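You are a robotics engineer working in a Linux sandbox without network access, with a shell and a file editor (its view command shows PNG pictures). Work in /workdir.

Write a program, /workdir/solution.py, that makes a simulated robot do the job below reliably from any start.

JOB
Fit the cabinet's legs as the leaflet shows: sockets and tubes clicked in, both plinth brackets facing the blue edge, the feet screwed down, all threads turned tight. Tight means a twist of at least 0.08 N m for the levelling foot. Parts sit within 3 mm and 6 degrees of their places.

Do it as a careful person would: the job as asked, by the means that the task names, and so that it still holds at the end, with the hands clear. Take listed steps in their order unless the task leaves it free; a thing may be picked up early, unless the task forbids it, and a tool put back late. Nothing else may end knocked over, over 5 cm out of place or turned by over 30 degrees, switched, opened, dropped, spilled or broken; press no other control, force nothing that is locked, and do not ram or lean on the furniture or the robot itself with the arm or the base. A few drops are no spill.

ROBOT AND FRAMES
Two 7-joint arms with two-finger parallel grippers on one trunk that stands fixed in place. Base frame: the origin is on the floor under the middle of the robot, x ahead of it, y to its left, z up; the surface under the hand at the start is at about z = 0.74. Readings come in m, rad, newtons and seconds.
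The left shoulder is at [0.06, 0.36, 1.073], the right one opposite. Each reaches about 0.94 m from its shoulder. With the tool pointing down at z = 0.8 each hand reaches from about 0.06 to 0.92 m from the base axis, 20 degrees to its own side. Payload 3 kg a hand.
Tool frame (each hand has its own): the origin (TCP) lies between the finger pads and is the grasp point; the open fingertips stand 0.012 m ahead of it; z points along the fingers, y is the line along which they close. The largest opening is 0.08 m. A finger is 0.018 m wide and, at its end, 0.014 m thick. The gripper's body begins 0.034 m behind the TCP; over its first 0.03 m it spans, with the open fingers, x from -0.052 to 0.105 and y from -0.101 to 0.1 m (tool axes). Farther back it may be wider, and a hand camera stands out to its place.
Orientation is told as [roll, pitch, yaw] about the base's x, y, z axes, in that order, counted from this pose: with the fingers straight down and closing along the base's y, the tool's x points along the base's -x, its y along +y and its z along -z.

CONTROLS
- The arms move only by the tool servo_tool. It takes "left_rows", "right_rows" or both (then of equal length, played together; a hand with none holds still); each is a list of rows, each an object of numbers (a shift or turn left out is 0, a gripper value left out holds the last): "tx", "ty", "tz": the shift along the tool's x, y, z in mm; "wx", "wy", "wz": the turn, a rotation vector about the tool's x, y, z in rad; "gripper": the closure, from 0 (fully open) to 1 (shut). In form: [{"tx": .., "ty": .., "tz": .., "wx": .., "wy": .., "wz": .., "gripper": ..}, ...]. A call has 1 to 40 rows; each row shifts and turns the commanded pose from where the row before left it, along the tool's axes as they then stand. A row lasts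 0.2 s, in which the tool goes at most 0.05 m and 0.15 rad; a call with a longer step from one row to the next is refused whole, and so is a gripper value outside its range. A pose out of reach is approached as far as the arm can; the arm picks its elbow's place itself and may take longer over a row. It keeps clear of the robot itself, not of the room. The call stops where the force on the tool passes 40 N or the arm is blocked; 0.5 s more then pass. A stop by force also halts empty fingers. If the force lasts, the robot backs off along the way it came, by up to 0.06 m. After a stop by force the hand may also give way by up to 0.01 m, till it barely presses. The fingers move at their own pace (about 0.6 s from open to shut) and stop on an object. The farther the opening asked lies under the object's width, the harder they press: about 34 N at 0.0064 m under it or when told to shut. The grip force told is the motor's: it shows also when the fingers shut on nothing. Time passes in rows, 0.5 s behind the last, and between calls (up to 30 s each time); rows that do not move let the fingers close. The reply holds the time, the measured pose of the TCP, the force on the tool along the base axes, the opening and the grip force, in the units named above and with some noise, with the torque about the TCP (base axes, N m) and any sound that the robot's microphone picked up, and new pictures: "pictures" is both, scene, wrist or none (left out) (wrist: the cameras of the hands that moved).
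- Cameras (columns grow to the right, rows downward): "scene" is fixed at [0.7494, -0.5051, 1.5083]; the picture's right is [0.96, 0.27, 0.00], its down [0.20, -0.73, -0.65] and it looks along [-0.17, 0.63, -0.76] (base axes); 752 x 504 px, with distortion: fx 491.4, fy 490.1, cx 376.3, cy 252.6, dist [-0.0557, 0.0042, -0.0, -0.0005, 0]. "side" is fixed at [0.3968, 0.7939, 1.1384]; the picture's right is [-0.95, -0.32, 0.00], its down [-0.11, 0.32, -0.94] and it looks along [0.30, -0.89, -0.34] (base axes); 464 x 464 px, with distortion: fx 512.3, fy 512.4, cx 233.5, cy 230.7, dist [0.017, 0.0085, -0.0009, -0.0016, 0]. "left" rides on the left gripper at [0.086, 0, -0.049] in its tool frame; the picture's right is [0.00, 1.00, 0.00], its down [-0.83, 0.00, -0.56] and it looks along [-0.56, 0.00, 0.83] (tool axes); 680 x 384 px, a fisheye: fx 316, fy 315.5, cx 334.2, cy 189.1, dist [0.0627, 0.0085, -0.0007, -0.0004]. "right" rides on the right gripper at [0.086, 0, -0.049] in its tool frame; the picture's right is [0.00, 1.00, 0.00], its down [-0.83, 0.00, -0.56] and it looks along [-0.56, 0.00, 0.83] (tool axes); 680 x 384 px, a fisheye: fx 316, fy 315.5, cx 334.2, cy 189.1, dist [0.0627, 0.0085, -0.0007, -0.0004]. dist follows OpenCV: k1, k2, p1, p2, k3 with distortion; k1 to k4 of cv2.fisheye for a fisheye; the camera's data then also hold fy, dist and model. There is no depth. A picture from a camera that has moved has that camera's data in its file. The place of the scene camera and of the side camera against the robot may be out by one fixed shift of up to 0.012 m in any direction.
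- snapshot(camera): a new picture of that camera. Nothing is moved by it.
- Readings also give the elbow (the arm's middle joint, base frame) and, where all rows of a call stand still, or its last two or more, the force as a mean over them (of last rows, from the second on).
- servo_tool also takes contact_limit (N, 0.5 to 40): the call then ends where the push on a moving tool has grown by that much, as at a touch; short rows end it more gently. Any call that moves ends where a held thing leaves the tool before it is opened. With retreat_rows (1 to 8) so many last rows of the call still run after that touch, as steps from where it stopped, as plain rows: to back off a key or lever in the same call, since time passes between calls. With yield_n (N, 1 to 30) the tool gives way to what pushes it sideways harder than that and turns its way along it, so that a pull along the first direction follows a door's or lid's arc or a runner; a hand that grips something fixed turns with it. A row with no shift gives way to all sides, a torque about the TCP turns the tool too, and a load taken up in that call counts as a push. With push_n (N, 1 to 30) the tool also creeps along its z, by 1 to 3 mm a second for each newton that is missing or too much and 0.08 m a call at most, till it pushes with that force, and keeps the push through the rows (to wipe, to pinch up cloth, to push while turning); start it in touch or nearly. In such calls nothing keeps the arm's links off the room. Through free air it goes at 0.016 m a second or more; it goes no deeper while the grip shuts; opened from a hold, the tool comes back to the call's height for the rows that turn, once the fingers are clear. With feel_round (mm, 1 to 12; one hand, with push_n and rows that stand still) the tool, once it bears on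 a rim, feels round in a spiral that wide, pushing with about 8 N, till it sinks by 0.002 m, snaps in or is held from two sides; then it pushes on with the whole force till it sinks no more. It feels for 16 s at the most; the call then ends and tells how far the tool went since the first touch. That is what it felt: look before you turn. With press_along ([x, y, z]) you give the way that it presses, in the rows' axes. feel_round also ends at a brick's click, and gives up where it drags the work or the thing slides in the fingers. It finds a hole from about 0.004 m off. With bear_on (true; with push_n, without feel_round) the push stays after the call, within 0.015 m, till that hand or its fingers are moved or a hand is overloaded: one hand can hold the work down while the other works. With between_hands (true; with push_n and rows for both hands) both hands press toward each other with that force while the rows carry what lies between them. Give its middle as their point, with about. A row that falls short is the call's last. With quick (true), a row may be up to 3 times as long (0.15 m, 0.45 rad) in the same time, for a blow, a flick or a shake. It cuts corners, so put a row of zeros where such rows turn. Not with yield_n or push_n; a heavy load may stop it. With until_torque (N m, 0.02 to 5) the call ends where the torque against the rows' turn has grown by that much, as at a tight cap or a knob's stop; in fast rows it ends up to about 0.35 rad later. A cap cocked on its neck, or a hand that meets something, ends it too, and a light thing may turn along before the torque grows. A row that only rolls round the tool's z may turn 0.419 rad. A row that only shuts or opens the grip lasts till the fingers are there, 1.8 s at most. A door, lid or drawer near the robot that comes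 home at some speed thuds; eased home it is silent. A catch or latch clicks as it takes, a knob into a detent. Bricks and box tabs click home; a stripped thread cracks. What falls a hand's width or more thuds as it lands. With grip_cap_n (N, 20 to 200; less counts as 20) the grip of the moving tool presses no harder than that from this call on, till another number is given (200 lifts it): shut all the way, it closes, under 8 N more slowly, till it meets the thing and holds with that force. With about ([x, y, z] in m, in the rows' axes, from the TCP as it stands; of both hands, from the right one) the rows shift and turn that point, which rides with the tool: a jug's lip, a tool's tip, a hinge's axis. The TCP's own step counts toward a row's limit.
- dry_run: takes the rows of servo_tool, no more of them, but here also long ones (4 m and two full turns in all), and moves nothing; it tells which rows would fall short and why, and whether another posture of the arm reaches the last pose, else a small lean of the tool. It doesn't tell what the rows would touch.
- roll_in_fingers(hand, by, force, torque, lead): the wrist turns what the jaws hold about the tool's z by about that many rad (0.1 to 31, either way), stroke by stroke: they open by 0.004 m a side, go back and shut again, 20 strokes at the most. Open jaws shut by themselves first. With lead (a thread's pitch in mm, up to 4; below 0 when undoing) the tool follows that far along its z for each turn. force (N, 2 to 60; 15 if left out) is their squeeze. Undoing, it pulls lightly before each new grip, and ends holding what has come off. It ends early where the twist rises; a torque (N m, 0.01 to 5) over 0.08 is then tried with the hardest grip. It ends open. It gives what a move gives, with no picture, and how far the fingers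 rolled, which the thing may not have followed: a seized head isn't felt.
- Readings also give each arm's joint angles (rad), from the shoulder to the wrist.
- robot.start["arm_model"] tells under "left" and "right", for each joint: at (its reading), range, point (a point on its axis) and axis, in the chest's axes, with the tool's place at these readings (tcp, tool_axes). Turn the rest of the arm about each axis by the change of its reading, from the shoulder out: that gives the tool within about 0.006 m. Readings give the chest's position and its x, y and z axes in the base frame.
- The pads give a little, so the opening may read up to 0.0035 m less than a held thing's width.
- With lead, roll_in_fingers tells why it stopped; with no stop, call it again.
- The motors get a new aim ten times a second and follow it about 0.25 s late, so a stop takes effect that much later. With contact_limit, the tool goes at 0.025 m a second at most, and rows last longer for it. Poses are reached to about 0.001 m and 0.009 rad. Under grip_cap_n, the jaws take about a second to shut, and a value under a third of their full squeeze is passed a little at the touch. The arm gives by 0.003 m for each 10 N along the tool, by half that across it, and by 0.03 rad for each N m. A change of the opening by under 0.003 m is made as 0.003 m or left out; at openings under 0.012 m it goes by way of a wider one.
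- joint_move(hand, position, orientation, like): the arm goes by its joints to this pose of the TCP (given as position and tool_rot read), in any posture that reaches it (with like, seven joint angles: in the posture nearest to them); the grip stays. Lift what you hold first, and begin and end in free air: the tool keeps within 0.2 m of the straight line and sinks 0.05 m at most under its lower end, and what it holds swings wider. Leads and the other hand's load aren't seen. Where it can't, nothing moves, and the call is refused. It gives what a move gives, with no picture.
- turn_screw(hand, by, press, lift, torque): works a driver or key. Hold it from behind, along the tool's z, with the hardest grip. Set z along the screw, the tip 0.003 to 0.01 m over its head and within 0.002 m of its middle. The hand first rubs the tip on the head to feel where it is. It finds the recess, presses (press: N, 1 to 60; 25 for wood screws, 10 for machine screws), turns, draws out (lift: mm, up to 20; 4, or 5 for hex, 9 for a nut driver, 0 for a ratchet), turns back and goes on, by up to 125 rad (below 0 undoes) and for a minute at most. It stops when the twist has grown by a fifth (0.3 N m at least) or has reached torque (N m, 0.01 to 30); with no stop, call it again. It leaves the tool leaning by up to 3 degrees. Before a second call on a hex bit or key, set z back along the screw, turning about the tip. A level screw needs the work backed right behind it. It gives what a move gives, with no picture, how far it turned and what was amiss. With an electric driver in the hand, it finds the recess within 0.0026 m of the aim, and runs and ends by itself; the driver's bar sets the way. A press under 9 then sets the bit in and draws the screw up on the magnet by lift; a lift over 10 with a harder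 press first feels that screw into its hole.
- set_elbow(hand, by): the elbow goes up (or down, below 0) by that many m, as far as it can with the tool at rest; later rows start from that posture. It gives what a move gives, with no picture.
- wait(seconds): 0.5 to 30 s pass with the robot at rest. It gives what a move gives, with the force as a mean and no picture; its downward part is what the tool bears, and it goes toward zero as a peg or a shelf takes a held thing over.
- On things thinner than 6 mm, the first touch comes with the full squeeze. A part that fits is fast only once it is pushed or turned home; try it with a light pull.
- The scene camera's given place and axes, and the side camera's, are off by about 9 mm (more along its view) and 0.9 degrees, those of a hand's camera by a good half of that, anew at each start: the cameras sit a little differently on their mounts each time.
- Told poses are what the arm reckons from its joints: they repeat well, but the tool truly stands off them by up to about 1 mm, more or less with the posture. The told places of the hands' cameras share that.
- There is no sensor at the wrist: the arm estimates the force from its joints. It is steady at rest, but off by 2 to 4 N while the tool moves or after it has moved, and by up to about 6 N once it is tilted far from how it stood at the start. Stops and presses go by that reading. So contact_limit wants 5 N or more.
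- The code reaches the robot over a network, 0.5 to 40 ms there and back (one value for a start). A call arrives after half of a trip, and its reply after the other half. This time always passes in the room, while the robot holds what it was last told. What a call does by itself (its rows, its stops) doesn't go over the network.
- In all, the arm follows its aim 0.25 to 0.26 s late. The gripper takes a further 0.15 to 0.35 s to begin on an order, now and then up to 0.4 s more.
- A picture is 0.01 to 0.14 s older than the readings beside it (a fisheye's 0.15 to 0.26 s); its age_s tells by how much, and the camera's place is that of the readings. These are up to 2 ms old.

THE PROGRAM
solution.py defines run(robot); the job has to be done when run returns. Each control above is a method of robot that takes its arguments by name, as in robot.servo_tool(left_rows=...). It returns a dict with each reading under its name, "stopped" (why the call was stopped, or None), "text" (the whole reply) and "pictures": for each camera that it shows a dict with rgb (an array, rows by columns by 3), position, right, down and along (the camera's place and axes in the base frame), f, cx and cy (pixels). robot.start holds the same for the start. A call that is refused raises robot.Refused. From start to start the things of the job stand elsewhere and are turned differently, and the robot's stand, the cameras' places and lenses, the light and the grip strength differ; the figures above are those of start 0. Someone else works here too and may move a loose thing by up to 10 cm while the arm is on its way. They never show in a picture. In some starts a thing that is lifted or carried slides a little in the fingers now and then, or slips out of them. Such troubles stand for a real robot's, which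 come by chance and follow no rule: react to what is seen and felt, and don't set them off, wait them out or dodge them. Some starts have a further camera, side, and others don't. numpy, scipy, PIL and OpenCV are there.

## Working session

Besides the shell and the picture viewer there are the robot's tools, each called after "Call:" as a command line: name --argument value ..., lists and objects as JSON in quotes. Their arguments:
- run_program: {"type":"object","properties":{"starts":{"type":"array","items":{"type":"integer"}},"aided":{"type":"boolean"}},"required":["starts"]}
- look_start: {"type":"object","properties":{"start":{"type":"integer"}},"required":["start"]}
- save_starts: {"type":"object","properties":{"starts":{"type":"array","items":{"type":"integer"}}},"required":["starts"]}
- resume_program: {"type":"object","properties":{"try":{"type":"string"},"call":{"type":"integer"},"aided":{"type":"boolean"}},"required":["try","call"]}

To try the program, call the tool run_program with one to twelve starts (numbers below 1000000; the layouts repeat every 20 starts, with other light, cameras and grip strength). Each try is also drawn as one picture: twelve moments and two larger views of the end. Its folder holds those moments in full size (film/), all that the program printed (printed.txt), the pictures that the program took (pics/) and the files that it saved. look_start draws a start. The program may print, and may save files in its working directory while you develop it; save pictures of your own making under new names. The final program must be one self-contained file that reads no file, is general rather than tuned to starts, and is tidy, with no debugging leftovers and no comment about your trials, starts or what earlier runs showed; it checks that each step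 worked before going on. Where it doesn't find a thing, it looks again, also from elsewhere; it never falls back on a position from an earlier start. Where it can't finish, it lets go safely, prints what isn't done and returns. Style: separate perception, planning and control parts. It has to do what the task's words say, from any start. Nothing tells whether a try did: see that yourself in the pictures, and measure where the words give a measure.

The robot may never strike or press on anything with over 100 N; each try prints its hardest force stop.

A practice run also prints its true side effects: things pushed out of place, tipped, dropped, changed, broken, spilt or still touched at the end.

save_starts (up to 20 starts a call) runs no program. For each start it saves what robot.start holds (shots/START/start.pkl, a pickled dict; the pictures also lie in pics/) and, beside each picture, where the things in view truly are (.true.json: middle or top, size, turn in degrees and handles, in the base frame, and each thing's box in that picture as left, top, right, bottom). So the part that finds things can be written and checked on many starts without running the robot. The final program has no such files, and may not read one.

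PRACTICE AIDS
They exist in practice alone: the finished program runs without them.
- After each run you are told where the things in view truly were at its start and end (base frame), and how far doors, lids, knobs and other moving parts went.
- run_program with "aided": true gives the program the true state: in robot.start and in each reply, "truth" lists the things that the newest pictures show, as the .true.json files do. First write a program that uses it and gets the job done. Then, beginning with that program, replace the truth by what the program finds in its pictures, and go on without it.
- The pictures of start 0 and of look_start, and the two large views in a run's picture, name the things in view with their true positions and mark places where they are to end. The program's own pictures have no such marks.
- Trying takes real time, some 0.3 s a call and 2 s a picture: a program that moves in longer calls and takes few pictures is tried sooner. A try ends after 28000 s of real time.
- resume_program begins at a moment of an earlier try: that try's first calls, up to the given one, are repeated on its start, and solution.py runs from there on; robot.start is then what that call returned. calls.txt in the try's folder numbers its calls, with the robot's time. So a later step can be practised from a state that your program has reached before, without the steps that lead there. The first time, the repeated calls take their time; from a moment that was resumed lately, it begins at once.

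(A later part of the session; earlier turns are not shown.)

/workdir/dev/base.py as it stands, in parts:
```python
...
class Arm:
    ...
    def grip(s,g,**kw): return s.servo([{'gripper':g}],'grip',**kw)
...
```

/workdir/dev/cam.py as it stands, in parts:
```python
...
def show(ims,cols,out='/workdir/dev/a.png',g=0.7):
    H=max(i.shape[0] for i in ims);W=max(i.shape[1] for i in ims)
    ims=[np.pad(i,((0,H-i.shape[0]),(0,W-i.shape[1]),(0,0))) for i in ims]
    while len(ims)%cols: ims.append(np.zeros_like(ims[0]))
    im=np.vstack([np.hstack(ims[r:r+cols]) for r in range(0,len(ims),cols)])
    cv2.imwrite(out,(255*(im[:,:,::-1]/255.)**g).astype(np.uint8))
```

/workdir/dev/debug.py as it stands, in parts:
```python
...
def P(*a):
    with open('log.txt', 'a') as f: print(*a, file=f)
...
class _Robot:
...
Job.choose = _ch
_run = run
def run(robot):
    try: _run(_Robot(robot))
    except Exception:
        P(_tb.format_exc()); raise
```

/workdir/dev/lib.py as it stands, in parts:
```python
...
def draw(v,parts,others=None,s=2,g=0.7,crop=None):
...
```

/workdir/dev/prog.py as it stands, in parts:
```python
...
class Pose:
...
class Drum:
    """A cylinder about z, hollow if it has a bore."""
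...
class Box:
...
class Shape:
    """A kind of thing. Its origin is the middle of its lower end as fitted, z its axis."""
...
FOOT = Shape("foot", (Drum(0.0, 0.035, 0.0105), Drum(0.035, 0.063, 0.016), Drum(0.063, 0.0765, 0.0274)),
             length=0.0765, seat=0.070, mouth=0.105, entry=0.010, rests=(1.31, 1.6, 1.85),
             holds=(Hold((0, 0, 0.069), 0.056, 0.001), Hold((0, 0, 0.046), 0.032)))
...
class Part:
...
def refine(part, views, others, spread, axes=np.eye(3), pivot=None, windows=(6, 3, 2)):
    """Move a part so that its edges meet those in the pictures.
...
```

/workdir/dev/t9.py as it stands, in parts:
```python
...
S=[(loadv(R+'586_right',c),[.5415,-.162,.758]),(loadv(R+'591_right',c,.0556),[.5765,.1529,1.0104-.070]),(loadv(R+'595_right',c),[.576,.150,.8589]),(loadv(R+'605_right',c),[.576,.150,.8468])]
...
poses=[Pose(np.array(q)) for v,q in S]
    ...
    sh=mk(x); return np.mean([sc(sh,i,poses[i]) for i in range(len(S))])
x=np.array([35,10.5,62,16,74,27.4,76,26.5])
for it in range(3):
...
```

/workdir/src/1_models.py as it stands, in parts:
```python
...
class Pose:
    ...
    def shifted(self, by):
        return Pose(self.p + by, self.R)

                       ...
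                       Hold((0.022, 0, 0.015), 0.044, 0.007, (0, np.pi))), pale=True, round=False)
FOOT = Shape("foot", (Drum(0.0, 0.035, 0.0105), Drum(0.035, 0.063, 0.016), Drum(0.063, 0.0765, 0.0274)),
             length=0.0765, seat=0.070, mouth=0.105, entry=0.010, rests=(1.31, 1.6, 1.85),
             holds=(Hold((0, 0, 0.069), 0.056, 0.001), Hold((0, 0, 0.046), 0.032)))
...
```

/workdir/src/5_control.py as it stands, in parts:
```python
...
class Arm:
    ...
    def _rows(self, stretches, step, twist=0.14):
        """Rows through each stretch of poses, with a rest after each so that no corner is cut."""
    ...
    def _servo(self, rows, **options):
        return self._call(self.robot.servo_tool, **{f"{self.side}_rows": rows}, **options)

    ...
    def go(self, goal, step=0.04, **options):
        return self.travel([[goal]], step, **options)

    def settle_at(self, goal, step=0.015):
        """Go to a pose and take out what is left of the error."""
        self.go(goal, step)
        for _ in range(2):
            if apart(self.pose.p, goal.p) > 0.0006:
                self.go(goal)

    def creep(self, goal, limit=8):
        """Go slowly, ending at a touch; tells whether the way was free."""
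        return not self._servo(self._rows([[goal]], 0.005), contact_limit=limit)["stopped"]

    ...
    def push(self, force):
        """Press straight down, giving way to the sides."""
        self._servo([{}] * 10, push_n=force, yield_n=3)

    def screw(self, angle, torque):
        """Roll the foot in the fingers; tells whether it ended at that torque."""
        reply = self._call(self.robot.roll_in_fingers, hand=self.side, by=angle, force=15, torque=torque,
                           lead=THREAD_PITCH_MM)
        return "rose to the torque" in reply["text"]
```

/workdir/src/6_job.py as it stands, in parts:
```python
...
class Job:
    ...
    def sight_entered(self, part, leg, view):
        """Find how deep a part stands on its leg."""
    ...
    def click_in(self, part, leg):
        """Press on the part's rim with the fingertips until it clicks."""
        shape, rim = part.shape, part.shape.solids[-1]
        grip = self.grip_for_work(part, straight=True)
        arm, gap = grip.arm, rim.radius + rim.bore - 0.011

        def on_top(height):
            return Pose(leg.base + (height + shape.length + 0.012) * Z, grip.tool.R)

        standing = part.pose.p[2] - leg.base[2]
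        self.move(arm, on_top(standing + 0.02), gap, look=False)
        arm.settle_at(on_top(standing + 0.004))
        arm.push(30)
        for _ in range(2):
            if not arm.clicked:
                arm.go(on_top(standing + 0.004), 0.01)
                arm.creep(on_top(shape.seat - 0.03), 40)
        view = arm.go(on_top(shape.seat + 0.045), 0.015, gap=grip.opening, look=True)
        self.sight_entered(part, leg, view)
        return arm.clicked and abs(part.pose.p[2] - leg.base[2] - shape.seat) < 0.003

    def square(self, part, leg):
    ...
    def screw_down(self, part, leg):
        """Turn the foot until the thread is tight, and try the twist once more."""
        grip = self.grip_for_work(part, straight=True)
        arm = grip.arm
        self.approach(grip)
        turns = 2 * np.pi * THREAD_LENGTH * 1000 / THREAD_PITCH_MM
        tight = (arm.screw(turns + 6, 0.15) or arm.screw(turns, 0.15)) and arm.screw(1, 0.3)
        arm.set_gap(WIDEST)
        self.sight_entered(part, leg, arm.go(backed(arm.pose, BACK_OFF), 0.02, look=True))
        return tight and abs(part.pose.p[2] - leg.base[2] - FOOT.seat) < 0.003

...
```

View /workdir/dev/a.png

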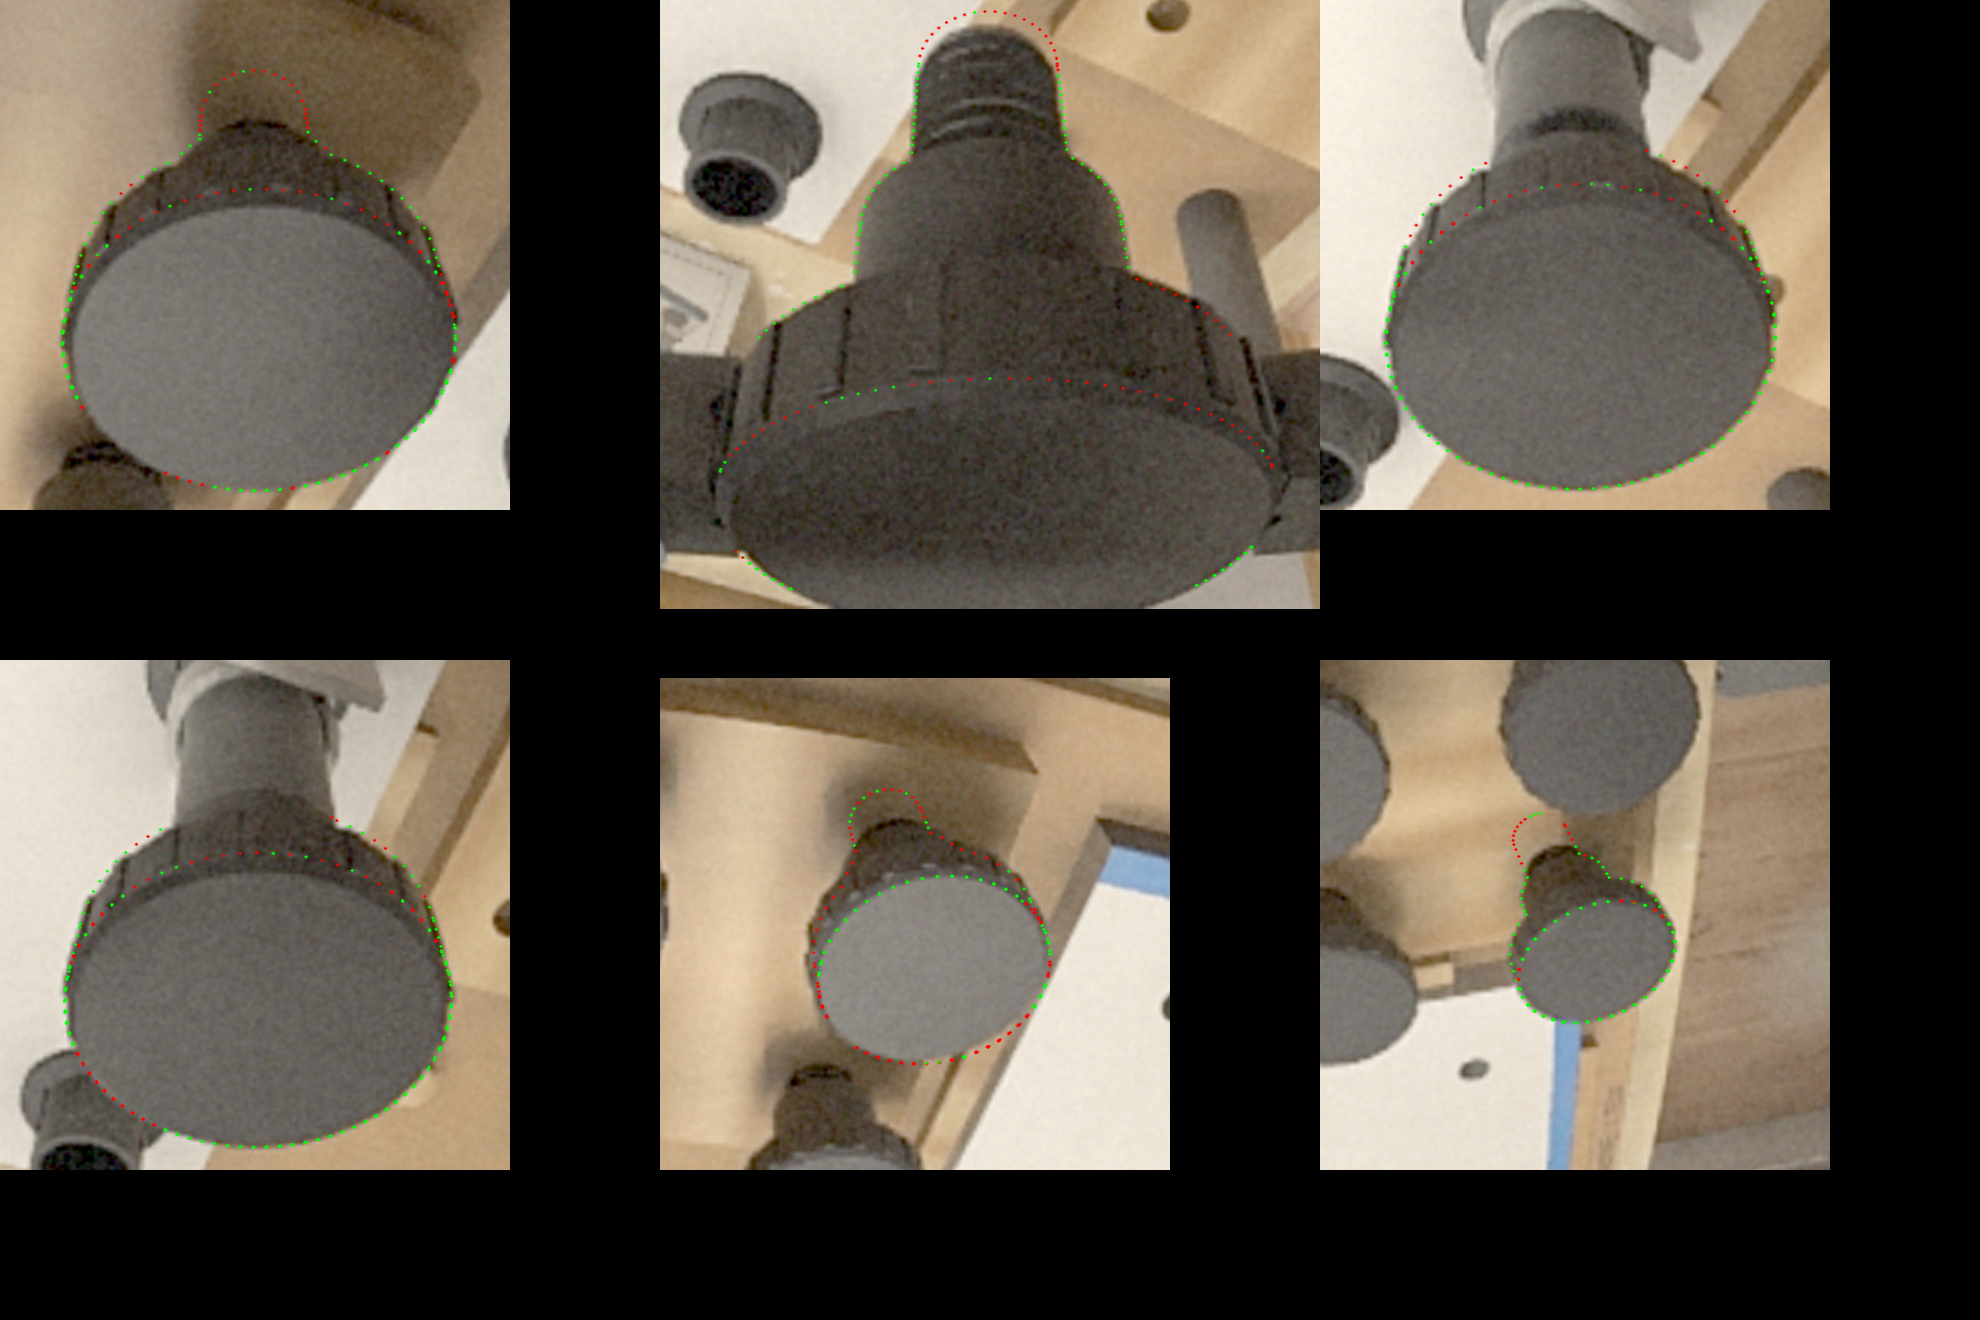

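```bash
cd /workdir/dev && python3 - <<'E'
s=open('t9.py').read()
s=s[:s.index('x=np.array([35')]
s+='''
def mk2(L): return dataclasses.replace(FOOT,solids=tuple(Drum(a/1e3,b/1e3,r/1e3) for a,b,r in L))
C={'old':FOOT,'a':mk2([(1.5,35,10.5),(35,62,16),(62,74,27.3),(74,76,26)]),'b':mk2([(1.5,35,10.5),(35,62,16),(62,75.5,26.7)]),
'c':mk2([(1.5,35,10.5),(35,62,16),(62,73.5,27.3),(73.5,76,26.2)]),'d':mk2([(1.5,35,10.5),(35,62,16),(62,74.5,27.2),(74.5,76,26)]),'e':mk2([(1.5,35,10.5),(35,62,16),(62,76,26.3)]),'f':mk2([(1.5,35,10.5),(35,62,16),(62,72.5,27.4),(72.5,76,26.2)])}
stand=Part(Shape('f',(Box((-.045,.045),(-.045,.045),(-.1,.022)),)),Pose(np.array([.5415,-.162,.758])))
for k,sh in C.items():
    r=[refine(Part(sh,poses[i]),[S[i][0]],others+legs+[stand],(.003,.003,.003,0,0,0),windows=(10,5,3,2)) for i in range(len(S))]
    print(k,[round(b,2) for a,b in r],*[np.round((a.p-q)*1e3,1) for (a,b),(v,q) in zip(r,S)][:4])
sh=C['a'];r=[refine(Part(sh,poses[i]),[S[i][0]],others+legs+[stand],(.003,.003,.003,0,0,0),windows=(10,5,3,2)) for i in range(len(S))]
show([draw(S[i][0],[Part(sh,r[i][0])],others+legs,s=3,g=.5,crop=(poses[i](.05*Z),110 if i==1 else 85)) for i in (0,1,2)],3,g=1)
'''
open('t10.py','w').write(s)
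E
python3 t10.py
```

```text
[-1.83 -3.96 -1.9 ] [0.67 0.05 0.78]
old [0.75, 0.61, 0.78, 0.68, 1.0, 0.69, 1.0, 0.79] [-0.9 -0.5  0.2] [-0.2 -0.6 -1. ] [-1.4 -0.4 -0.1] [-0.3  0.8  0.2]
a [0.83, 0.66, 0.87, 0.76, 1.0, 0.68, 0.98, 0.9] [-1.8 -0.7  2.9] [-1.2 -1.   0.6] [-2.6 -1.2  3.2] [-1.   0.7  2.8]
b [0.7, 0.55, 0.72, 0.63, 0.74, 0.62, 0.88, 0.66] [-2.5 -1.2  3.3] [-0.9 -1.1  0.7] [-3.1 -1.5  3.4] [-1.8  0.1  3.3]
c [0.7, 0.64, 0.84, 0.72, 1.0, 0.74, 0.98, 0.93] [-1.8 -0.8  3.3] [-1.  -0.9  0.4] [-2.7 -1.3  3.2] [-1.   0.6  2.7]
d [0.76, 0.66, 0.89, 0.67, 1.0, 0.68, 0.98, 0.89] [-1.7 -0.7  2.8] [-1.3 -1.1  0.6] [-2.4 -1.1  3. ] [-0.9  0.7  2.6]
e [0.43, 0.68, 0.63, 0.55, 0.66, 0.65, 0.82, 0.6] [-2.1 -1.4  3.6] [-1.2 -1.2  0.5] [-3.8 -2.   4.1] [-2.4 -0.1  3.7]
f [0.67, 0.47, 0.81, 0.67, 1.0, 0.71, 0.98, 0.93] [-1.8 -0.8  3.3] [-0.4 -0.3  0.2] [-2.  -0.9  2.5] [-0.7  0.6  2.7]
```

View /workdir/dev/a.png

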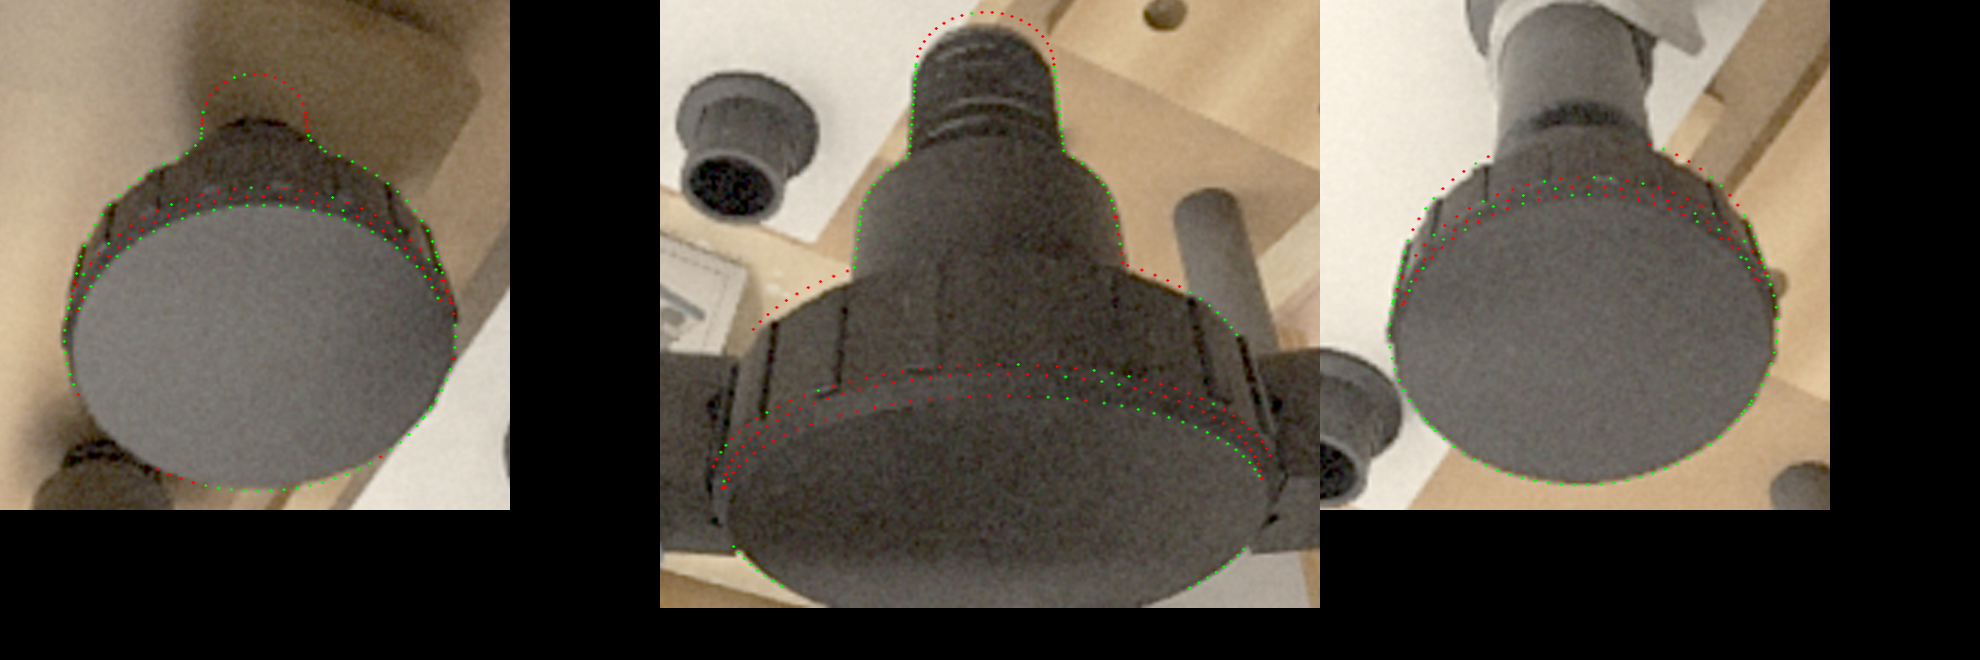

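```bash
cd /workdir/dev && python3 - <<'E'
s=open('t10.py').read()
a=s.index("C={");b=s.index("stand=Part")
s=s[:a]+'''C={}
for z0,z1,r1,r2 in product((62.5,64),(73.5,74.5),(27.6,28.1),(26.6,27.1)): C[(z0,z1,r1,r2)]=mk2([(3,35,10.6),(35,z0,16.1),(z0,z1,r1),(z1,76,r2)])
'''+s[b:s.index("sh=C['a']")]
open('t10.py','w').write(s)
E
python3 t10.py
```

```text
[-1.83 -3.96 -1.9 ] [0.67 0.05 0.78]
(62.5, 73.5, 27.6, 26.6) [0.72, 0.75, 0.83, 0.8, 1.0, 0.7, 0.98, 0.93] [-1.1 -0.5  2.3] [-0.2 -0.5 -0.1] [-1.9 -0.7  1.8] [-0.3  0.8  1.7]
(62.5, 73.5, 27.6, 27.1) [0.68, 0.63, 0.85, 0.72, 1.0, 0.74, 0.98, 0.82] [-1.1 -0.5  2.3] [ 0.2 -0.6 -0.3] [-1.3 -0.4  0.8] [-0.1  0.9  0.9]
(62.5, 73.5, 28.1, 26.6) [0.88, 0.71, 0.96, 0.87, 1.0, 0.69, 0.98, 0.94] [0.  0.1 0.6] [ 0.  -0.5 -0.1] [-0.6  0.   0.6] [0.9 1.3 0.6]
(62.5, 73.5, 28.1, 27.1) [0.72, 0.71, 0.87, 0.81, 1.0, 0.63, 0.98, 0.93] [0.3 0.1 0.6] [ 0.3 -0.6 -0.1] [-0.6  0.1  0. ] [ 1.   1.3 -0. ]
(62.5, 74.5, 27.6, 26.6) [0.79, 0.69, 0.87, 0.76, 1.0, 0.64, 0.98, 0.88] [-0.6 -0.2  1.4] [-0.  -0.4 -0.1] [-2.  -0.8  1.9] [-0.1  1.   1.4]
(62.5, 74.5, 27.6, 27.1) [0.66, 0.64, 0.85, 0.81, 1.0, 0.66, 0.98, 0.81] [-0.8 -0.4  2.1] [ 0.3 -0.5 -0.4] [-1.7 -0.6  1.1] [-0.4  0.8  1.1]
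(62.5, 74.5, 28.1, 26.6) [0.77, 0.71, 0.98, 0.88, 1.0, 0.73, 0.98, 0.93] [ 0.4  0.2 -0. ] [ 0.2 -0.4 -0.2] [-0.3  0.3 -0. ] [1.2 1.4 0.1]
(62.5, 74.5, 28.1, 27.1) [0.78, 0.66, 0.87, 0.86, 1.0, 0.62, 0.98, 0.88] [ 0.7  0.3 -0.3] [ 0.4 -0.6 -0.3] [-0.8 -0.   0.1] [ 1.1  1.4 -0.2]
(64, 73.5, 27.6, 26.6) [0.9, 0.63, 0.99, 0.84, 0.98, 0.66, 0.98, 0.94] [-1.7 -0.7  2.3] [-0.6 -0.9  0.2] [-2.1 -0.8  2.1] [-0.9  0.7  2.1]
(64, 73.5, 27.6, 27.1) [0.91, 0.63, 0.98, 0.87, 1.0, 0.7, 0.98, 0.86] [-1.5 -0.6  1.7] [-0.5 -0.8 -0.2] [-1.9 -0.7  1.3] [-0.8  0.7  1.5]
(64, 73.5, 28.1, 26.6) [0.9, 0.68, 1.0, 0.87, 1.0, 0.73, 0.98, 0.94] [-0.5 -0.1  1. ] [-0.4 -0.8  0.1] [-1.  -0.2  0.9] [0.3 1.1 1. ]
(64, 73.5, 28.1, 27.1) [0.91, 0.64, 1.0, 0.85, 1.0, 0.64, 0.98, 0.94] [-0.5 -0.2  0.7] [ 0.  -0.6 -0.3] [-0.8 -0.   0.2] [0.5 1.2 0.4]
(64, 74.5, 27.6, 26.6) [0.92, 0.63, 0.98, 0.85, 1.0, 0.64, 0.98, 0.83] [-1.4 -0.6  1.9] [-0.6 -0.9  0.1] [-2.2 -0.9  2. ] [-1.3  0.6  2.2]
(64, 74.5, 27.6, 27.1) [0.76, 0.66, 1.0, 0.88, 1.0, 0.53, 0.98, 0.7] [-1.3 -0.6  1.8] [-0.6 -0.8 -0.3] [-1.9 -0.7  1.3] [-0.9  0.7  1.5]
(64, 74.5, 28.1, 26.6) [0.85, 0.71, 1.0, 0.87, 1.0, 0.73, 0.98, 0.93] [-0.1 -0.   0.5] [-0.5 -0.8  0.1] [-0.9 -0.1  0.6] [0.5 1.1 0.7]
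(64, 74.5, 28.1, 27.1) [0.92, 0.68, 0.99, 0.86, 1.0, 0.62, 0.98, 0.87] [-0.1 -0.   0.1] [-0.6 -0.7 -0.3] [-0.9 -0.1  0.2] [0.2 1.1 0.5]
```

```bash
cd /workdir && cat > dev/ed.py <<'E'
def sub(f, a, b, n=1):
    f='/workdir/'+f
    s=open(f).read(); assert s.count(a)>=1, (f,a); open(f,'w').write(s.replace(a,b) if n==0 else s.replace(a,b,n))
M,PE,SE,PL,C,J,D=['src/1_models.py','src/2_perception.py','src/3_search.py','src/4_planning.py','src/5_control.py','src/6_job.py','dev/debug.py']
E
python3 - <<'E'
import sys; sys.path.insert(0,'/workdir/dev')
from ed import *
sub(M,'''FOOT = Shape("foot", (Drum(0.0, 0.035, 0.0105), Drum(0.035, 0.063, 0.016), Drum(0.063, 0.0765, 0.0274)),
             length=0.0765,''','''FOOT = Shape("foot", (Drum(0.002, 0.035, 0.0106), Drum(0.035, 0.0635, 0.0161), Drum(0.0635, 0.074, 0.0281),
                      Drum(0.074, 0.076, 0.0268)),
             length=0.076,''')
sub(C,'''        """Press straight down, giving way to the sides."""
        self._servo([{}] * 10, push_n=force, yield_n=3)
''','''        """Press straight down and ease off again; gives the height that the TCP got to."""
        if force <= 30:
            self._servo([{}] * 10, push_n=force, yield_n=3)
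        else:
            self.creep(self.pose.shifted(-0.04 * Z), force)
        height = self.pose.p[2]
        self._servo(self._rows([[self.pose.shifted(0.03 * Z)]], 0.01))
        return height
''')
sub(J,'''        arm.settle_at(on_top(standing + 0.004))
        arm.push(30)
        for _ in range(2):
            if not arm.clicked:
                arm.go(on_top(standing + 0.004), 0.01)
                arm.creep(on_top(shape.seat - 0.03), 40)
        view = arm.go(on_top(shape.seat + 0.045), 0.015, gap=grip.opening, look=True)
        self.sight_entered(part, leg, view)
        return arm.clicked and abs(part.pose.p[2] - leg.base[2] - shape.seat) < 0.003
''','''        for force in (30, 40, 40):
            arm.settle_at(on_top(standing + 0.004))
            proud = arm.push(force) - on_top(shape.seat).p[2]
            if any(each.clicked for each in self.arms) and proud < 0.004:
                return True
        self.sight_entered(part, leg, arm.go(on_top(shape.seat + 0.05), 0.015, gap=grip.opening, look=True))
        return False
''')
sub(J,'arm.screw(turns + 6, 0.15)','arm.screw(turns + 12, 0.15)')
sub(D,'''_run = run
def run(robot):
    try: _run(_Robot(robot))
''','''_run = run
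_said = []
def print(*a, file=None, _p=print):
    if file: return _p(*a, file=file)
    _said.append(' '.join(map(str, a))); P('>>', *a)
def run(robot):
    try:
        _run(_Robot(robot)); _sys.stdout.write(f'{len(_said) - 1} setbacks; {_said[-1][:200]}\\n')
''')
E
./build.sh dev/debug.py
```

```text
1537 solution.py
```

Call:
run_program --starts '[1,2,3,4,5,6,7,8]' --aided true

```text
start 1: the program ran to its end; ended at 865 s after 247 calls; force stops 0; side effects: none; picture: runs/014_start1/film.png
truly, at the start (base frame, m): plinth bracket middle [0.788, 0.308, 0.77], turned -90.0 degrees; plinth bracket middle [0.788, -0.208, 0.77], turned -90.0 degrees; leg socket middle [0.54, 0.263, 0.783], turned -90.0 degrees; leg socket middle [0.63, 0.263, 0.783], turned -90.0 degrees; leg socket middle [0.54, 0.353, 0.783], turned -90.0 degrees; leg socket middle [0.63, 0.353, 0.783], turned -90.0 degrees; leg tube middle [0.715, 0.263, 0.808], turned -90.0 degrees; leg tube middle [0.715, 0.353, 0.808], turned -90.0 degrees; leg tube middle [0.715, -0.163, 0.808], turned -90.0 degrees; leg tube middle [0.715, -0.253, 0.808], turned -90.0 degrees; levelling foot middle [0.54, -0.163, 0.796], turned -90.0 degrees; levelling foot middle [0.63, -0.163, 0.796], turned -90.0 degrees; levelling foot middle [0.54, -0.253, 0.796], turned -90.0 degrees; levelling foot middle [0.63, -0.253, 0.796], turned -90.0 degrees; cabinet floor panel middle [0.665, 0.05, 0.767], turned -90.0 degrees; cabinet legs board middle [0.66, 0.05, 0.76], turned -90.0 degrees
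truly, at the end (base frame, m): plinth bracket middle [0.573, -0.05, 0.823], turned -91.0 degrees; plinth bracket middle [0.788, -0.208, 0.77], turned -90.0 degrees; leg socket middle [0.755, -0.05, 0.788], turned -91.0 degrees; leg socket middle [0.575, -0.05, 0.788], turned -149.0 degrees; leg socket middle [0.576, 0.15, 0.787], turned -87.0 degrees; leg socket middle [0.756, 0.15, 0.788], turned -108.0 degrees; leg tube middle [0.756, 0.15, 0.831], turned -91.0 degrees; leg tube middle [0.576, 0.15, 0.831], turned -84.0 degrees; leg tube middle [0.755, -0.05, 0.831], turned -86.0 degrees; leg tube middle [0.575, -0.05, 0.831], turned -83.0 degrees; levelling foot middle [0.756, 0.15, 0.885], turned -79.0 degrees; levelling foot middle [0.755, -0.05, 0.885], turned -85.0 degrees; levelling foot middle [0.575, -0.05, 0.885], turned -78.0 degrees; levelling foot middle [0.63, -0.253, 0.796], turned -90.0 degrees
0 setbacks; Not done: bracket on leg 2, foot on leg 2

start 2: the program ran to its end; ended at 838 s after 244 calls; force stops 0; side effects: none; picture: runs/014_start2/film.png
truly, at the start (base frame, m): plinth bracket middle [0.788, 0.308, 0.77], turned -90.0 degrees; plinth bracket middle [0.788, -0.208, 0.77], turned -90.0 degrees; leg socket middle [0.54, 0.263, 0.783], turned -90.0 degrees; leg socket middle [0.63, 0.263, 0.783], turned -90.0 degrees; leg socket middle [0.54, 0.353, 0.783], turned -90.0 degrees; leg socket middle [0.63, 0.353, 0.783], turned -90.0 degrees; leg tube middle [0.715, 0.263, 0.808], turned -90.0 degrees; leg tube middle [0.715, 0.353, 0.808], turned -90.0 degrees; leg tube middle [0.715, -0.163, 0.808], turned -90.0 degrees; leg tube middle [0.715, -0.253, 0.808], turned -90.0 degrees; levelling foot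 middle [0.54, -0.163, 0.796], turned -90.0 degrees; levelling foot middle [0.63, -0.163, 0.796], turned -90.0 degrees; levelling foot middle [0.54, -0.253, 0.796], turned -90.0 degrees; levelling foot middle [0.63, -0.253, 0.796], turned -90.0 degrees; cabinet floor panel middle [0.665, 0.05, 0.767], turned -90.0 degrees; cabinet legs board middle [0.66, 0.05, 0.76], turned -90.0 degrees
truly, at the end (base frame, m): plinth bracket middle [0.572, -0.05, 0.823], turned -91.0 degrees; plinth bracket middle [0.788, -0.208, 0.77], turned -90.0 degrees; leg socket middle [0.754, -0.051, 0.788], turned -103.0 degrees; leg socket middle [0.574, -0.05, 0.788], turned -142.0 degrees; leg socket middle [0.575, 0.15, 0.787], turned -91.0 degrees; leg socket middle [0.755, 0.149, 0.788], turned -96.0 degrees; leg tube middle [0.755, 0.149, 0.831], turned -93.0 degrees; leg tube middle [0.575, 0.15, 0.831], turned -101.0 degrees; leg tube middle [0.754, -0.051, 0.831], turned -81.0 degrees; leg tube middle [0.574, -0.05, 0.831], turned -87.0 degrees; levelling foot middle [0.755, 0.149, 0.885], turned -67.0 degrees; levelling foot middle [0.754, -0.051, 0.885], turned -104.0 degrees; levelling foot middle [0.574, -0.05, 0.885], turned -93.0 degrees; levelling foot middle [0.63, -0.253, 0.796], turned -90.0 degrees
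0 setbacks; Not done: bracket on leg 2, foot on leg 2

start 3: the program ran to its end; ended at 926 s after 254 calls; force stops 0; side effects: none; picture: runs/014_start3/film.png
truly, at the start (base frame, m): plinth bracket middle [0.788, 0.308, 0.77], turned -90.0 degrees; plinth bracket middle [0.788, -0.208, 0.77], turned -90.0 degrees; leg socket middle [0.54, 0.263, 0.783], turned -90.0 degrees; leg socket middle [0.63, 0.263, 0.783], turned -90.0 degrees; leg socket middle [0.54, 0.353, 0.783], turned -90.0 degrees; leg socket middle [0.63, 0.353, 0.783], turned -90.0 degrees; leg tube middle [0.715, 0.263, 0.808], turned -90.0 degrees; leg tube middle [0.715, 0.353, 0.808], turned -90.0 degrees; leg tube middle [0.715, -0.163, 0.808], turned -90.0 degrees; leg tube middle [0.715, -0.253, 0.808], turned -90.0 degrees; levelling foot middle [0.54, -0.163, 0.796], turned -90.0 degrees; levelling foot middle [0.63, -0.163, 0.796], turned -90.0 degrees; levelling foot middle [0.54, -0.253, 0.796], turned -90.0 degrees; levelling foot middle [0.63, -0.253, 0.796], turned -90.0 degrees; cabinet floor panel middle [0.665, 0.05, 0.767], turned -90.0 degrees; cabinet legs board middle [0.66, 0.05, 0.76], turned -90.0 degrees
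truly, at the end (base frame, m): plinth bracket middle [0.573, 0.15, 0.823], turned -90.0 degrees; plinth bracket middle [0.572, -0.049, 0.823], turned -93.0 degrees; leg socket middle [0.754, -0.05, 0.788], turned -90.0 degrees; leg socket middle [0.574, -0.05, 0.787], turned -145.0 degrees; leg socket middle [0.575, 0.15, 0.788], turned -100.0 degrees; leg socket middle [0.755, 0.15, 0.788], turned -95.0 degrees; leg tube middle [0.574, -0.05, 0.831], turned -102.0 degrees; leg tube middle [0.575, 0.15, 0.831], turned -101.0 degrees; leg tube middle [0.754, -0.05, 0.831], turned -89.0 degrees; leg tube middle [0.715, -0.253, 0.808], turned -90.0 degrees; levelling foot middle [0.754, -0.05, 0.885], turned -93.0 degrees; levelling foot middle [0.575, 0.15, 0.885], turned -98.0 degrees; levelling foot middle [0.574, -0.05, 0.885], turned -67.0 degrees; levelling foot middle [0.63, -0.253, 0.796], turned -90.0 degrees
1 setbacks; Not done: tube on leg 4, foot on leg 4

start 4: the program ran to its end; ended at 868 s after 256 calls; force stops 0; side effects: none; picture: runs/014_start4/film.png
truly, at the start (base frame, m): plinth bracket middle [0.788, 0.308, 0.77], turned -90.0 degrees; plinth bracket middle [0.788, -0.208, 0.77], turned -90.0 degrees; leg socket middle [0.54, 0.263, 0.783], turned -90.0 degrees; leg socket middle [0.63, 0.263, 0.783], turned -90.0 degrees; leg socket middle [0.54, 0.353, 0.783], turned -90.0 degrees; leg socket middle [0.63, 0.353, 0.783], turned -90.0 degrees; leg tube middle [0.715, 0.263, 0.808], turned -90.0 degrees; leg tube middle [0.715, 0.353, 0.808], turned -90.0 degrees; leg tube middle [0.715, -0.163, 0.808], turned -90.0 degrees; leg tube middle [0.715, -0.253, 0.808], turned -90.0 degrees; levelling foot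 middle [0.54, -0.163, 0.796], turned -90.0 degrees; levelling foot middle [0.63, -0.163, 0.796], turned -90.0 degrees; levelling foot middle [0.54, -0.253, 0.796], turned -90.0 degrees; levelling foot middle [0.63, -0.253, 0.796], turned -90.0 degrees; cabinet floor panel middle [0.665, 0.05, 0.767], turned -90.0 degrees; cabinet legs board middle [0.66, 0.05, 0.76], turned -90.0 degrees
truly, at the end (base frame, m): plinth bracket middle [0.572, -0.05, 0.823], turned -89.0 degrees; plinth bracket middle [0.788, -0.208, 0.77], turned -90.0 degrees; leg socket middle [0.754, -0.051, 0.787], turned -102.0 degrees; leg socket middle [0.574, -0.05, 0.788], turned -141.0 degrees; leg socket middle [0.576, 0.15, 0.787], turned -85.0 degrees; leg socket middle [0.756, 0.149, 0.788], turned -94.0 degrees; leg tube middle [0.756, 0.149, 0.831], turned -78.0 degrees; leg tube middle [0.576, 0.15, 0.831], turned -81.0 degrees; leg tube middle [0.754, -0.051, 0.831], turned -97.0 degrees; leg tube middle [0.574, -0.05, 0.831], turned -84.0 degrees; levelling foot middle [0.756, 0.149, 0.885], turned -78.0 degrees; levelling foot middle [0.754, -0.051, 0.885], turned -65.0 degrees; levelling foot middle [0.574, -0.05, 0.885], turned -78.0 degrees; levelling foot middle [0.63, -0.253, 0.796], turned -90.0 degrees
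0 setbacks; Not done: bracket on leg 2, foot on leg 2

start 5: the program ran to its end; ended at 1370 s after 345 calls; force stops 0; side effects: none; picture: runs/014_start5/film.png
truly, at the start (base frame, m): plinth bracket middle [0.788, 0.308, 0.77], turned -90.0 degrees; plinth bracket middle [0.788, -0.208, 0.77], turned -90.0 degrees; leg socket middle [0.54, 0.263, 0.783], turned -90.0 degrees; leg socket middle [0.63, 0.263, 0.783], turned -90.0 degrees; leg socket middle [0.54, 0.353, 0.783], turned -90.0 degrees; leg socket middle [0.63, 0.353, 0.783], turned -90.0 degrees; leg tube middle [0.715, 0.263, 0.808], turned -90.0 degrees; leg tube middle [0.715, 0.353, 0.808], turned -90.0 degrees; leg tube middle [0.715, -0.163, 0.808], turned -90.0 degrees; leg tube middle [0.715, -0.253, 0.808], turned -90.0 degrees; levelling foot middle [0.54, -0.163, 0.796], turned -90.0 degrees; levelling foot middle [0.63, -0.163, 0.796], turned -90.0 degrees; levelling foot middle [0.54, -0.253, 0.796], turned -90.0 degrees; levelling foot middle [0.63, -0.253, 0.796], turned -90.0 degrees; cabinet floor panel middle [0.665, 0.05, 0.767], turned -90.0 degrees; cabinet legs board middle [0.66, 0.05, 0.76], turned -90.0 degrees
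truly, at the end (base frame, m): plinth bracket middle [0.574, 0.151, 0.823], turned -90.0 degrees; plinth bracket middle [0.572, -0.049, 0.823], turned -90.0 degrees; leg socket middle [0.755, -0.05, 0.788], turned -92.0 degrees; leg socket middle [0.575, -0.049, 0.788], turned -134.0 degrees; leg socket middle [0.576, 0.151, 0.788], turned -93.0 degrees; leg socket middle [0.756, 0.15, 0.787], turned -104.0 degrees; leg tube middle [0.575, -0.049, 0.831], turned -93.0 degrees; leg tube middle [0.756, 0.15, 0.831], turned -92.0 degrees; leg tube middle [0.755, -0.05, 0.831], turned -92.0 degrees; leg tube middle [0.576, 0.151, 0.831], turned -87.0 degrees; levelling foot middle [0.756, 0.15, 0.885], turned -79.0 degrees; levelling foot middle [0.575, -0.049, 0.885], turned -72.0 degrees; levelling foot middle [0.576, 0.151, 0.885], turned -76.0 degrees; levelling foot middle [0.755, -0.05, 0.885], turned -80.0 degrees
1 setbacks; All four legs are fitted.

start 6: the program ran to its end; ended at 889 s after 252 calls; force stops 0; side effects: none; picture: runs/014_start6/film.png
truly, at the start (base frame, m): plinth bracket middle [0.788, 0.308, 0.77], turned -90.0 degrees; plinth bracket middle [0.788, -0.208, 0.77], turned -90.0 degrees; leg socket middle [0.54, 0.263, 0.783], turned -90.0 degrees; leg socket middle [0.63, 0.263, 0.783], turned -90.0 degrees; leg socket middle [0.54, 0.353, 0.783], turned -90.0 degrees; leg socket middle [0.63, 0.353, 0.783], turned -90.0 degrees; leg tube middle [0.715, 0.263, 0.808], turned -90.0 degrees; leg tube middle [0.715, 0.353, 0.808], turned -90.0 degrees; leg tube middle [0.715, -0.163, 0.808], turned -90.0 degrees; leg tube middle [0.715, -0.253, 0.808], turned -90.0 degrees; levelling foot middle [0.54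, -0.163, 0.796], turned -90.0 degrees; levelling foot middle [0.63, -0.163, 0.796], turned -90.0 degrees; levelling foot middle [0.54, -0.253, 0.796], turned -90.0 degrees; levelling foot middle [0.63, -0.253, 0.796], turned -90.0 degrees; cabinet floor panel middle [0.665, 0.05, 0.767], turned -90.0 degrees; cabinet legs board middle [0.66, 0.05, 0.76], turned -90.0 degrees
truly, at the end (base frame, m): plinth bracket middle [0.572, -0.049, 0.823], turned -89.0 degrees; plinth bracket middle [0.788, -0.208, 0.77], turned -90.0 degrees; leg socket middle [0.755, -0.051, 0.788], turned -110.0 degrees; leg socket middle [0.575, -0.05, 0.787], turned -146.0 degrees; leg socket middle [0.576, 0.15, 0.787], turned -95.0 degrees; leg socket middle [0.756, 0.149, 0.788], turned -116.0 degrees; leg tube middle [0.575, -0.05, 0.831], turned -94.0 degrees; leg tube middle [0.756, 0.149, 0.831], turned -101.0 degrees; leg tube middle [0.755, -0.051, 0.831], turned -103.0 degrees; leg tube middle [0.715, -0.253, 0.808], turned -90.0 degrees; levelling foot middle [0.756, 0.149, 0.885], turned -77.0 degrees; levelling foot middle [0.575, -0.05, 0.885], turned -78.0 degrees; levelling foot middle [0.54, -0.253, 0.796], turned -90.0 degrees; levelling foot middle [0.755, -0.051, 0.885], turned -80.0 degrees
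2 setbacks; Not done: tube on leg 2, bracket on leg 2, foot on leg 2

start 7: the program ran to its end; ended at 920 s after 258 calls; force stops 1, the hardest at 40 N; side effects: none; picture: runs/014_start7/film.png
truly, at the start (base frame, m): plinth bracket middle [0.788, 0.308, 0.77], turned -90.0 degrees; plinth bracket middle [0.788, -0.208, 0.77], turned -90.0 degrees; leg socket middle [0.54, 0.263, 0.783], turned -90.0 degrees; leg socket middle [0.63, 0.263, 0.783], turned -90.0 degrees; leg socket middle [0.54, 0.353, 0.783], turned -90.0 degrees; leg socket middle [0.63, 0.353, 0.783], turned -90.0 degrees; leg tube middle [0.715, 0.263, 0.808], turned -90.0 degrees; leg tube middle [0.715, 0.353, 0.808], turned -90.0 degrees; leg tube middle [0.715, -0.163, 0.808], turned -90.0 degrees; leg tube middle [0.715, -0.253, 0.808], turned -90.0 degrees; levelling foot middle [0.54, -0.163, 0.796], turned -90.0 degrees; levelling foot middle [0.63, -0.163, 0.796], turned -90.0 degrees; levelling foot middle [0.54, -0.253, 0.796], turned -90.0 degrees; levelling foot middle [0.63, -0.253, 0.796], turned -90.0 degrees; cabinet floor panel middle [0.665, 0.05, 0.767], turned -90.0 degrees; cabinet legs board middle [0.66, 0.05, 0.76], turned -90.0 degrees
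truly, at the end (base frame, m): plinth bracket middle [0.788, 0.308, 0.77], turned -90.0 degrees; plinth bracket middle [0.572, -0.05, 0.823], turned -94.0 degrees; leg socket middle [0.755, -0.051, 0.788], turned -101.0 degrees; leg socket middle [0.575, -0.05, 0.788], turned -148.0 degrees; leg socket middle [0.576, 0.15, 0.787], turned -90.0 degrees; leg socket middle [0.756, 0.149, 0.788], turned -109.0 degrees; leg tube middle [0.575, -0.05, 0.831], turned -94.0 degrees; leg tube middle [0.756, 0.149, 0.831], turned -140.0 degrees; leg tube middle [0.755, -0.051, 0.831], turned -92.0 degrees; leg tube middle [0.715, -0.253, 0.808], turned -90.0 degrees; levelling foot middle [0.756, 0.149, 0.885], turned -78.0 degrees; levelling foot middle [0.755, -0.051, 0.885], turned -67.0 degrees; levelling foot middle [0.575, -0.05, 0.885], turned -86.0 degrees; levelling foot middle [0.63, -0.253, 0.796], turned -90.0 degrees
2 setbacks; Not done: tube on leg 2, bracket on leg 2, foot on leg 2

start 8: the program ran to its end; ended at 1096 s after 314 calls; force stops 0; side effects: none; picture: runs/014_start8/film.png
truly, at the start (base frame, m): plinth bracket middle [0.788, 0.308, 0.77], turned -90.0 degrees; plinth bracket middle [0.788, -0.208, 0.77], turned -90.0 degrees; leg socket middle [0.54, 0.263, 0.783], turned -90.0 degrees; leg socket middle [0.63, 0.263, 0.783], turned -90.0 degrees; leg socket middle [0.54, 0.353, 0.783], turned -90.0 degrees; leg socket middle [0.63, 0.353, 0.783], turned -90.0 degrees; leg tube middle [0.715, 0.263, 0.808], turned -90.0 degrees; leg tube middle [0.715, 0.353, 0.808], turned -90.0 degrees; leg tube middle [0.715, -0.163, 0.808], turned -90.0 degrees; leg tube middle [0.715, -0.253, 0.808], turned -90.0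 degrees; levelling foot middle [0.54, -0.163, 0.796], turned -90.0 degrees; levelling foot middle [0.63, -0.163, 0.796], turned -90.0 degrees; levelling foot middle [0.54, -0.253, 0.796], turned -90.0 degrees; levelling foot middle [0.63, -0.253, 0.796], turned -90.0 degrees; cabinet floor panel middle [0.665, 0.05, 0.767], turned -90.0 degrees; cabinet legs board middle [0.66, 0.05, 0.76], turned -90.0 degrees
truly, at the end (base frame, m): plinth bracket middle [0.573, 0.15, 0.823], turned -90.0 degrees; plinth bracket middle [0.573, -0.05, 0.823], turned -93.0 degrees; leg socket middle [0.755, -0.05, 0.788], turned -105.0 degrees; leg socket middle [0.575, -0.05, 0.788], turned -145.0 degrees; leg socket middle [0.575, 0.15, 0.787], turned -95.0 degrees; leg socket middle [0.755, 0.15, 0.788], turned -108.0 degrees; leg tube middle [0.575, -0.05, 0.831], turned -99.0 degrees; leg tube middle [0.755, 0.15, 0.831], turned -90.0 degrees; leg tube middle [0.575, 0.15, 0.831], turned -86.0 degrees; leg tube middle [0.755, -0.05, 0.831], turned -81.0 degrees; levelling foot middle [0.755, 0.15, 0.885], turned -87.0 degrees; levelling foot middle [0.755, -0.05, 0.885], turned -92.0 degrees; levelling foot middle [0.575, -0.05, 0.885], turned -84.0 degrees; levelling foot middle [0.575, 0.15, 0.885], turned -84.0 degrees
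1 setbacks; All four legs are fitted.
```

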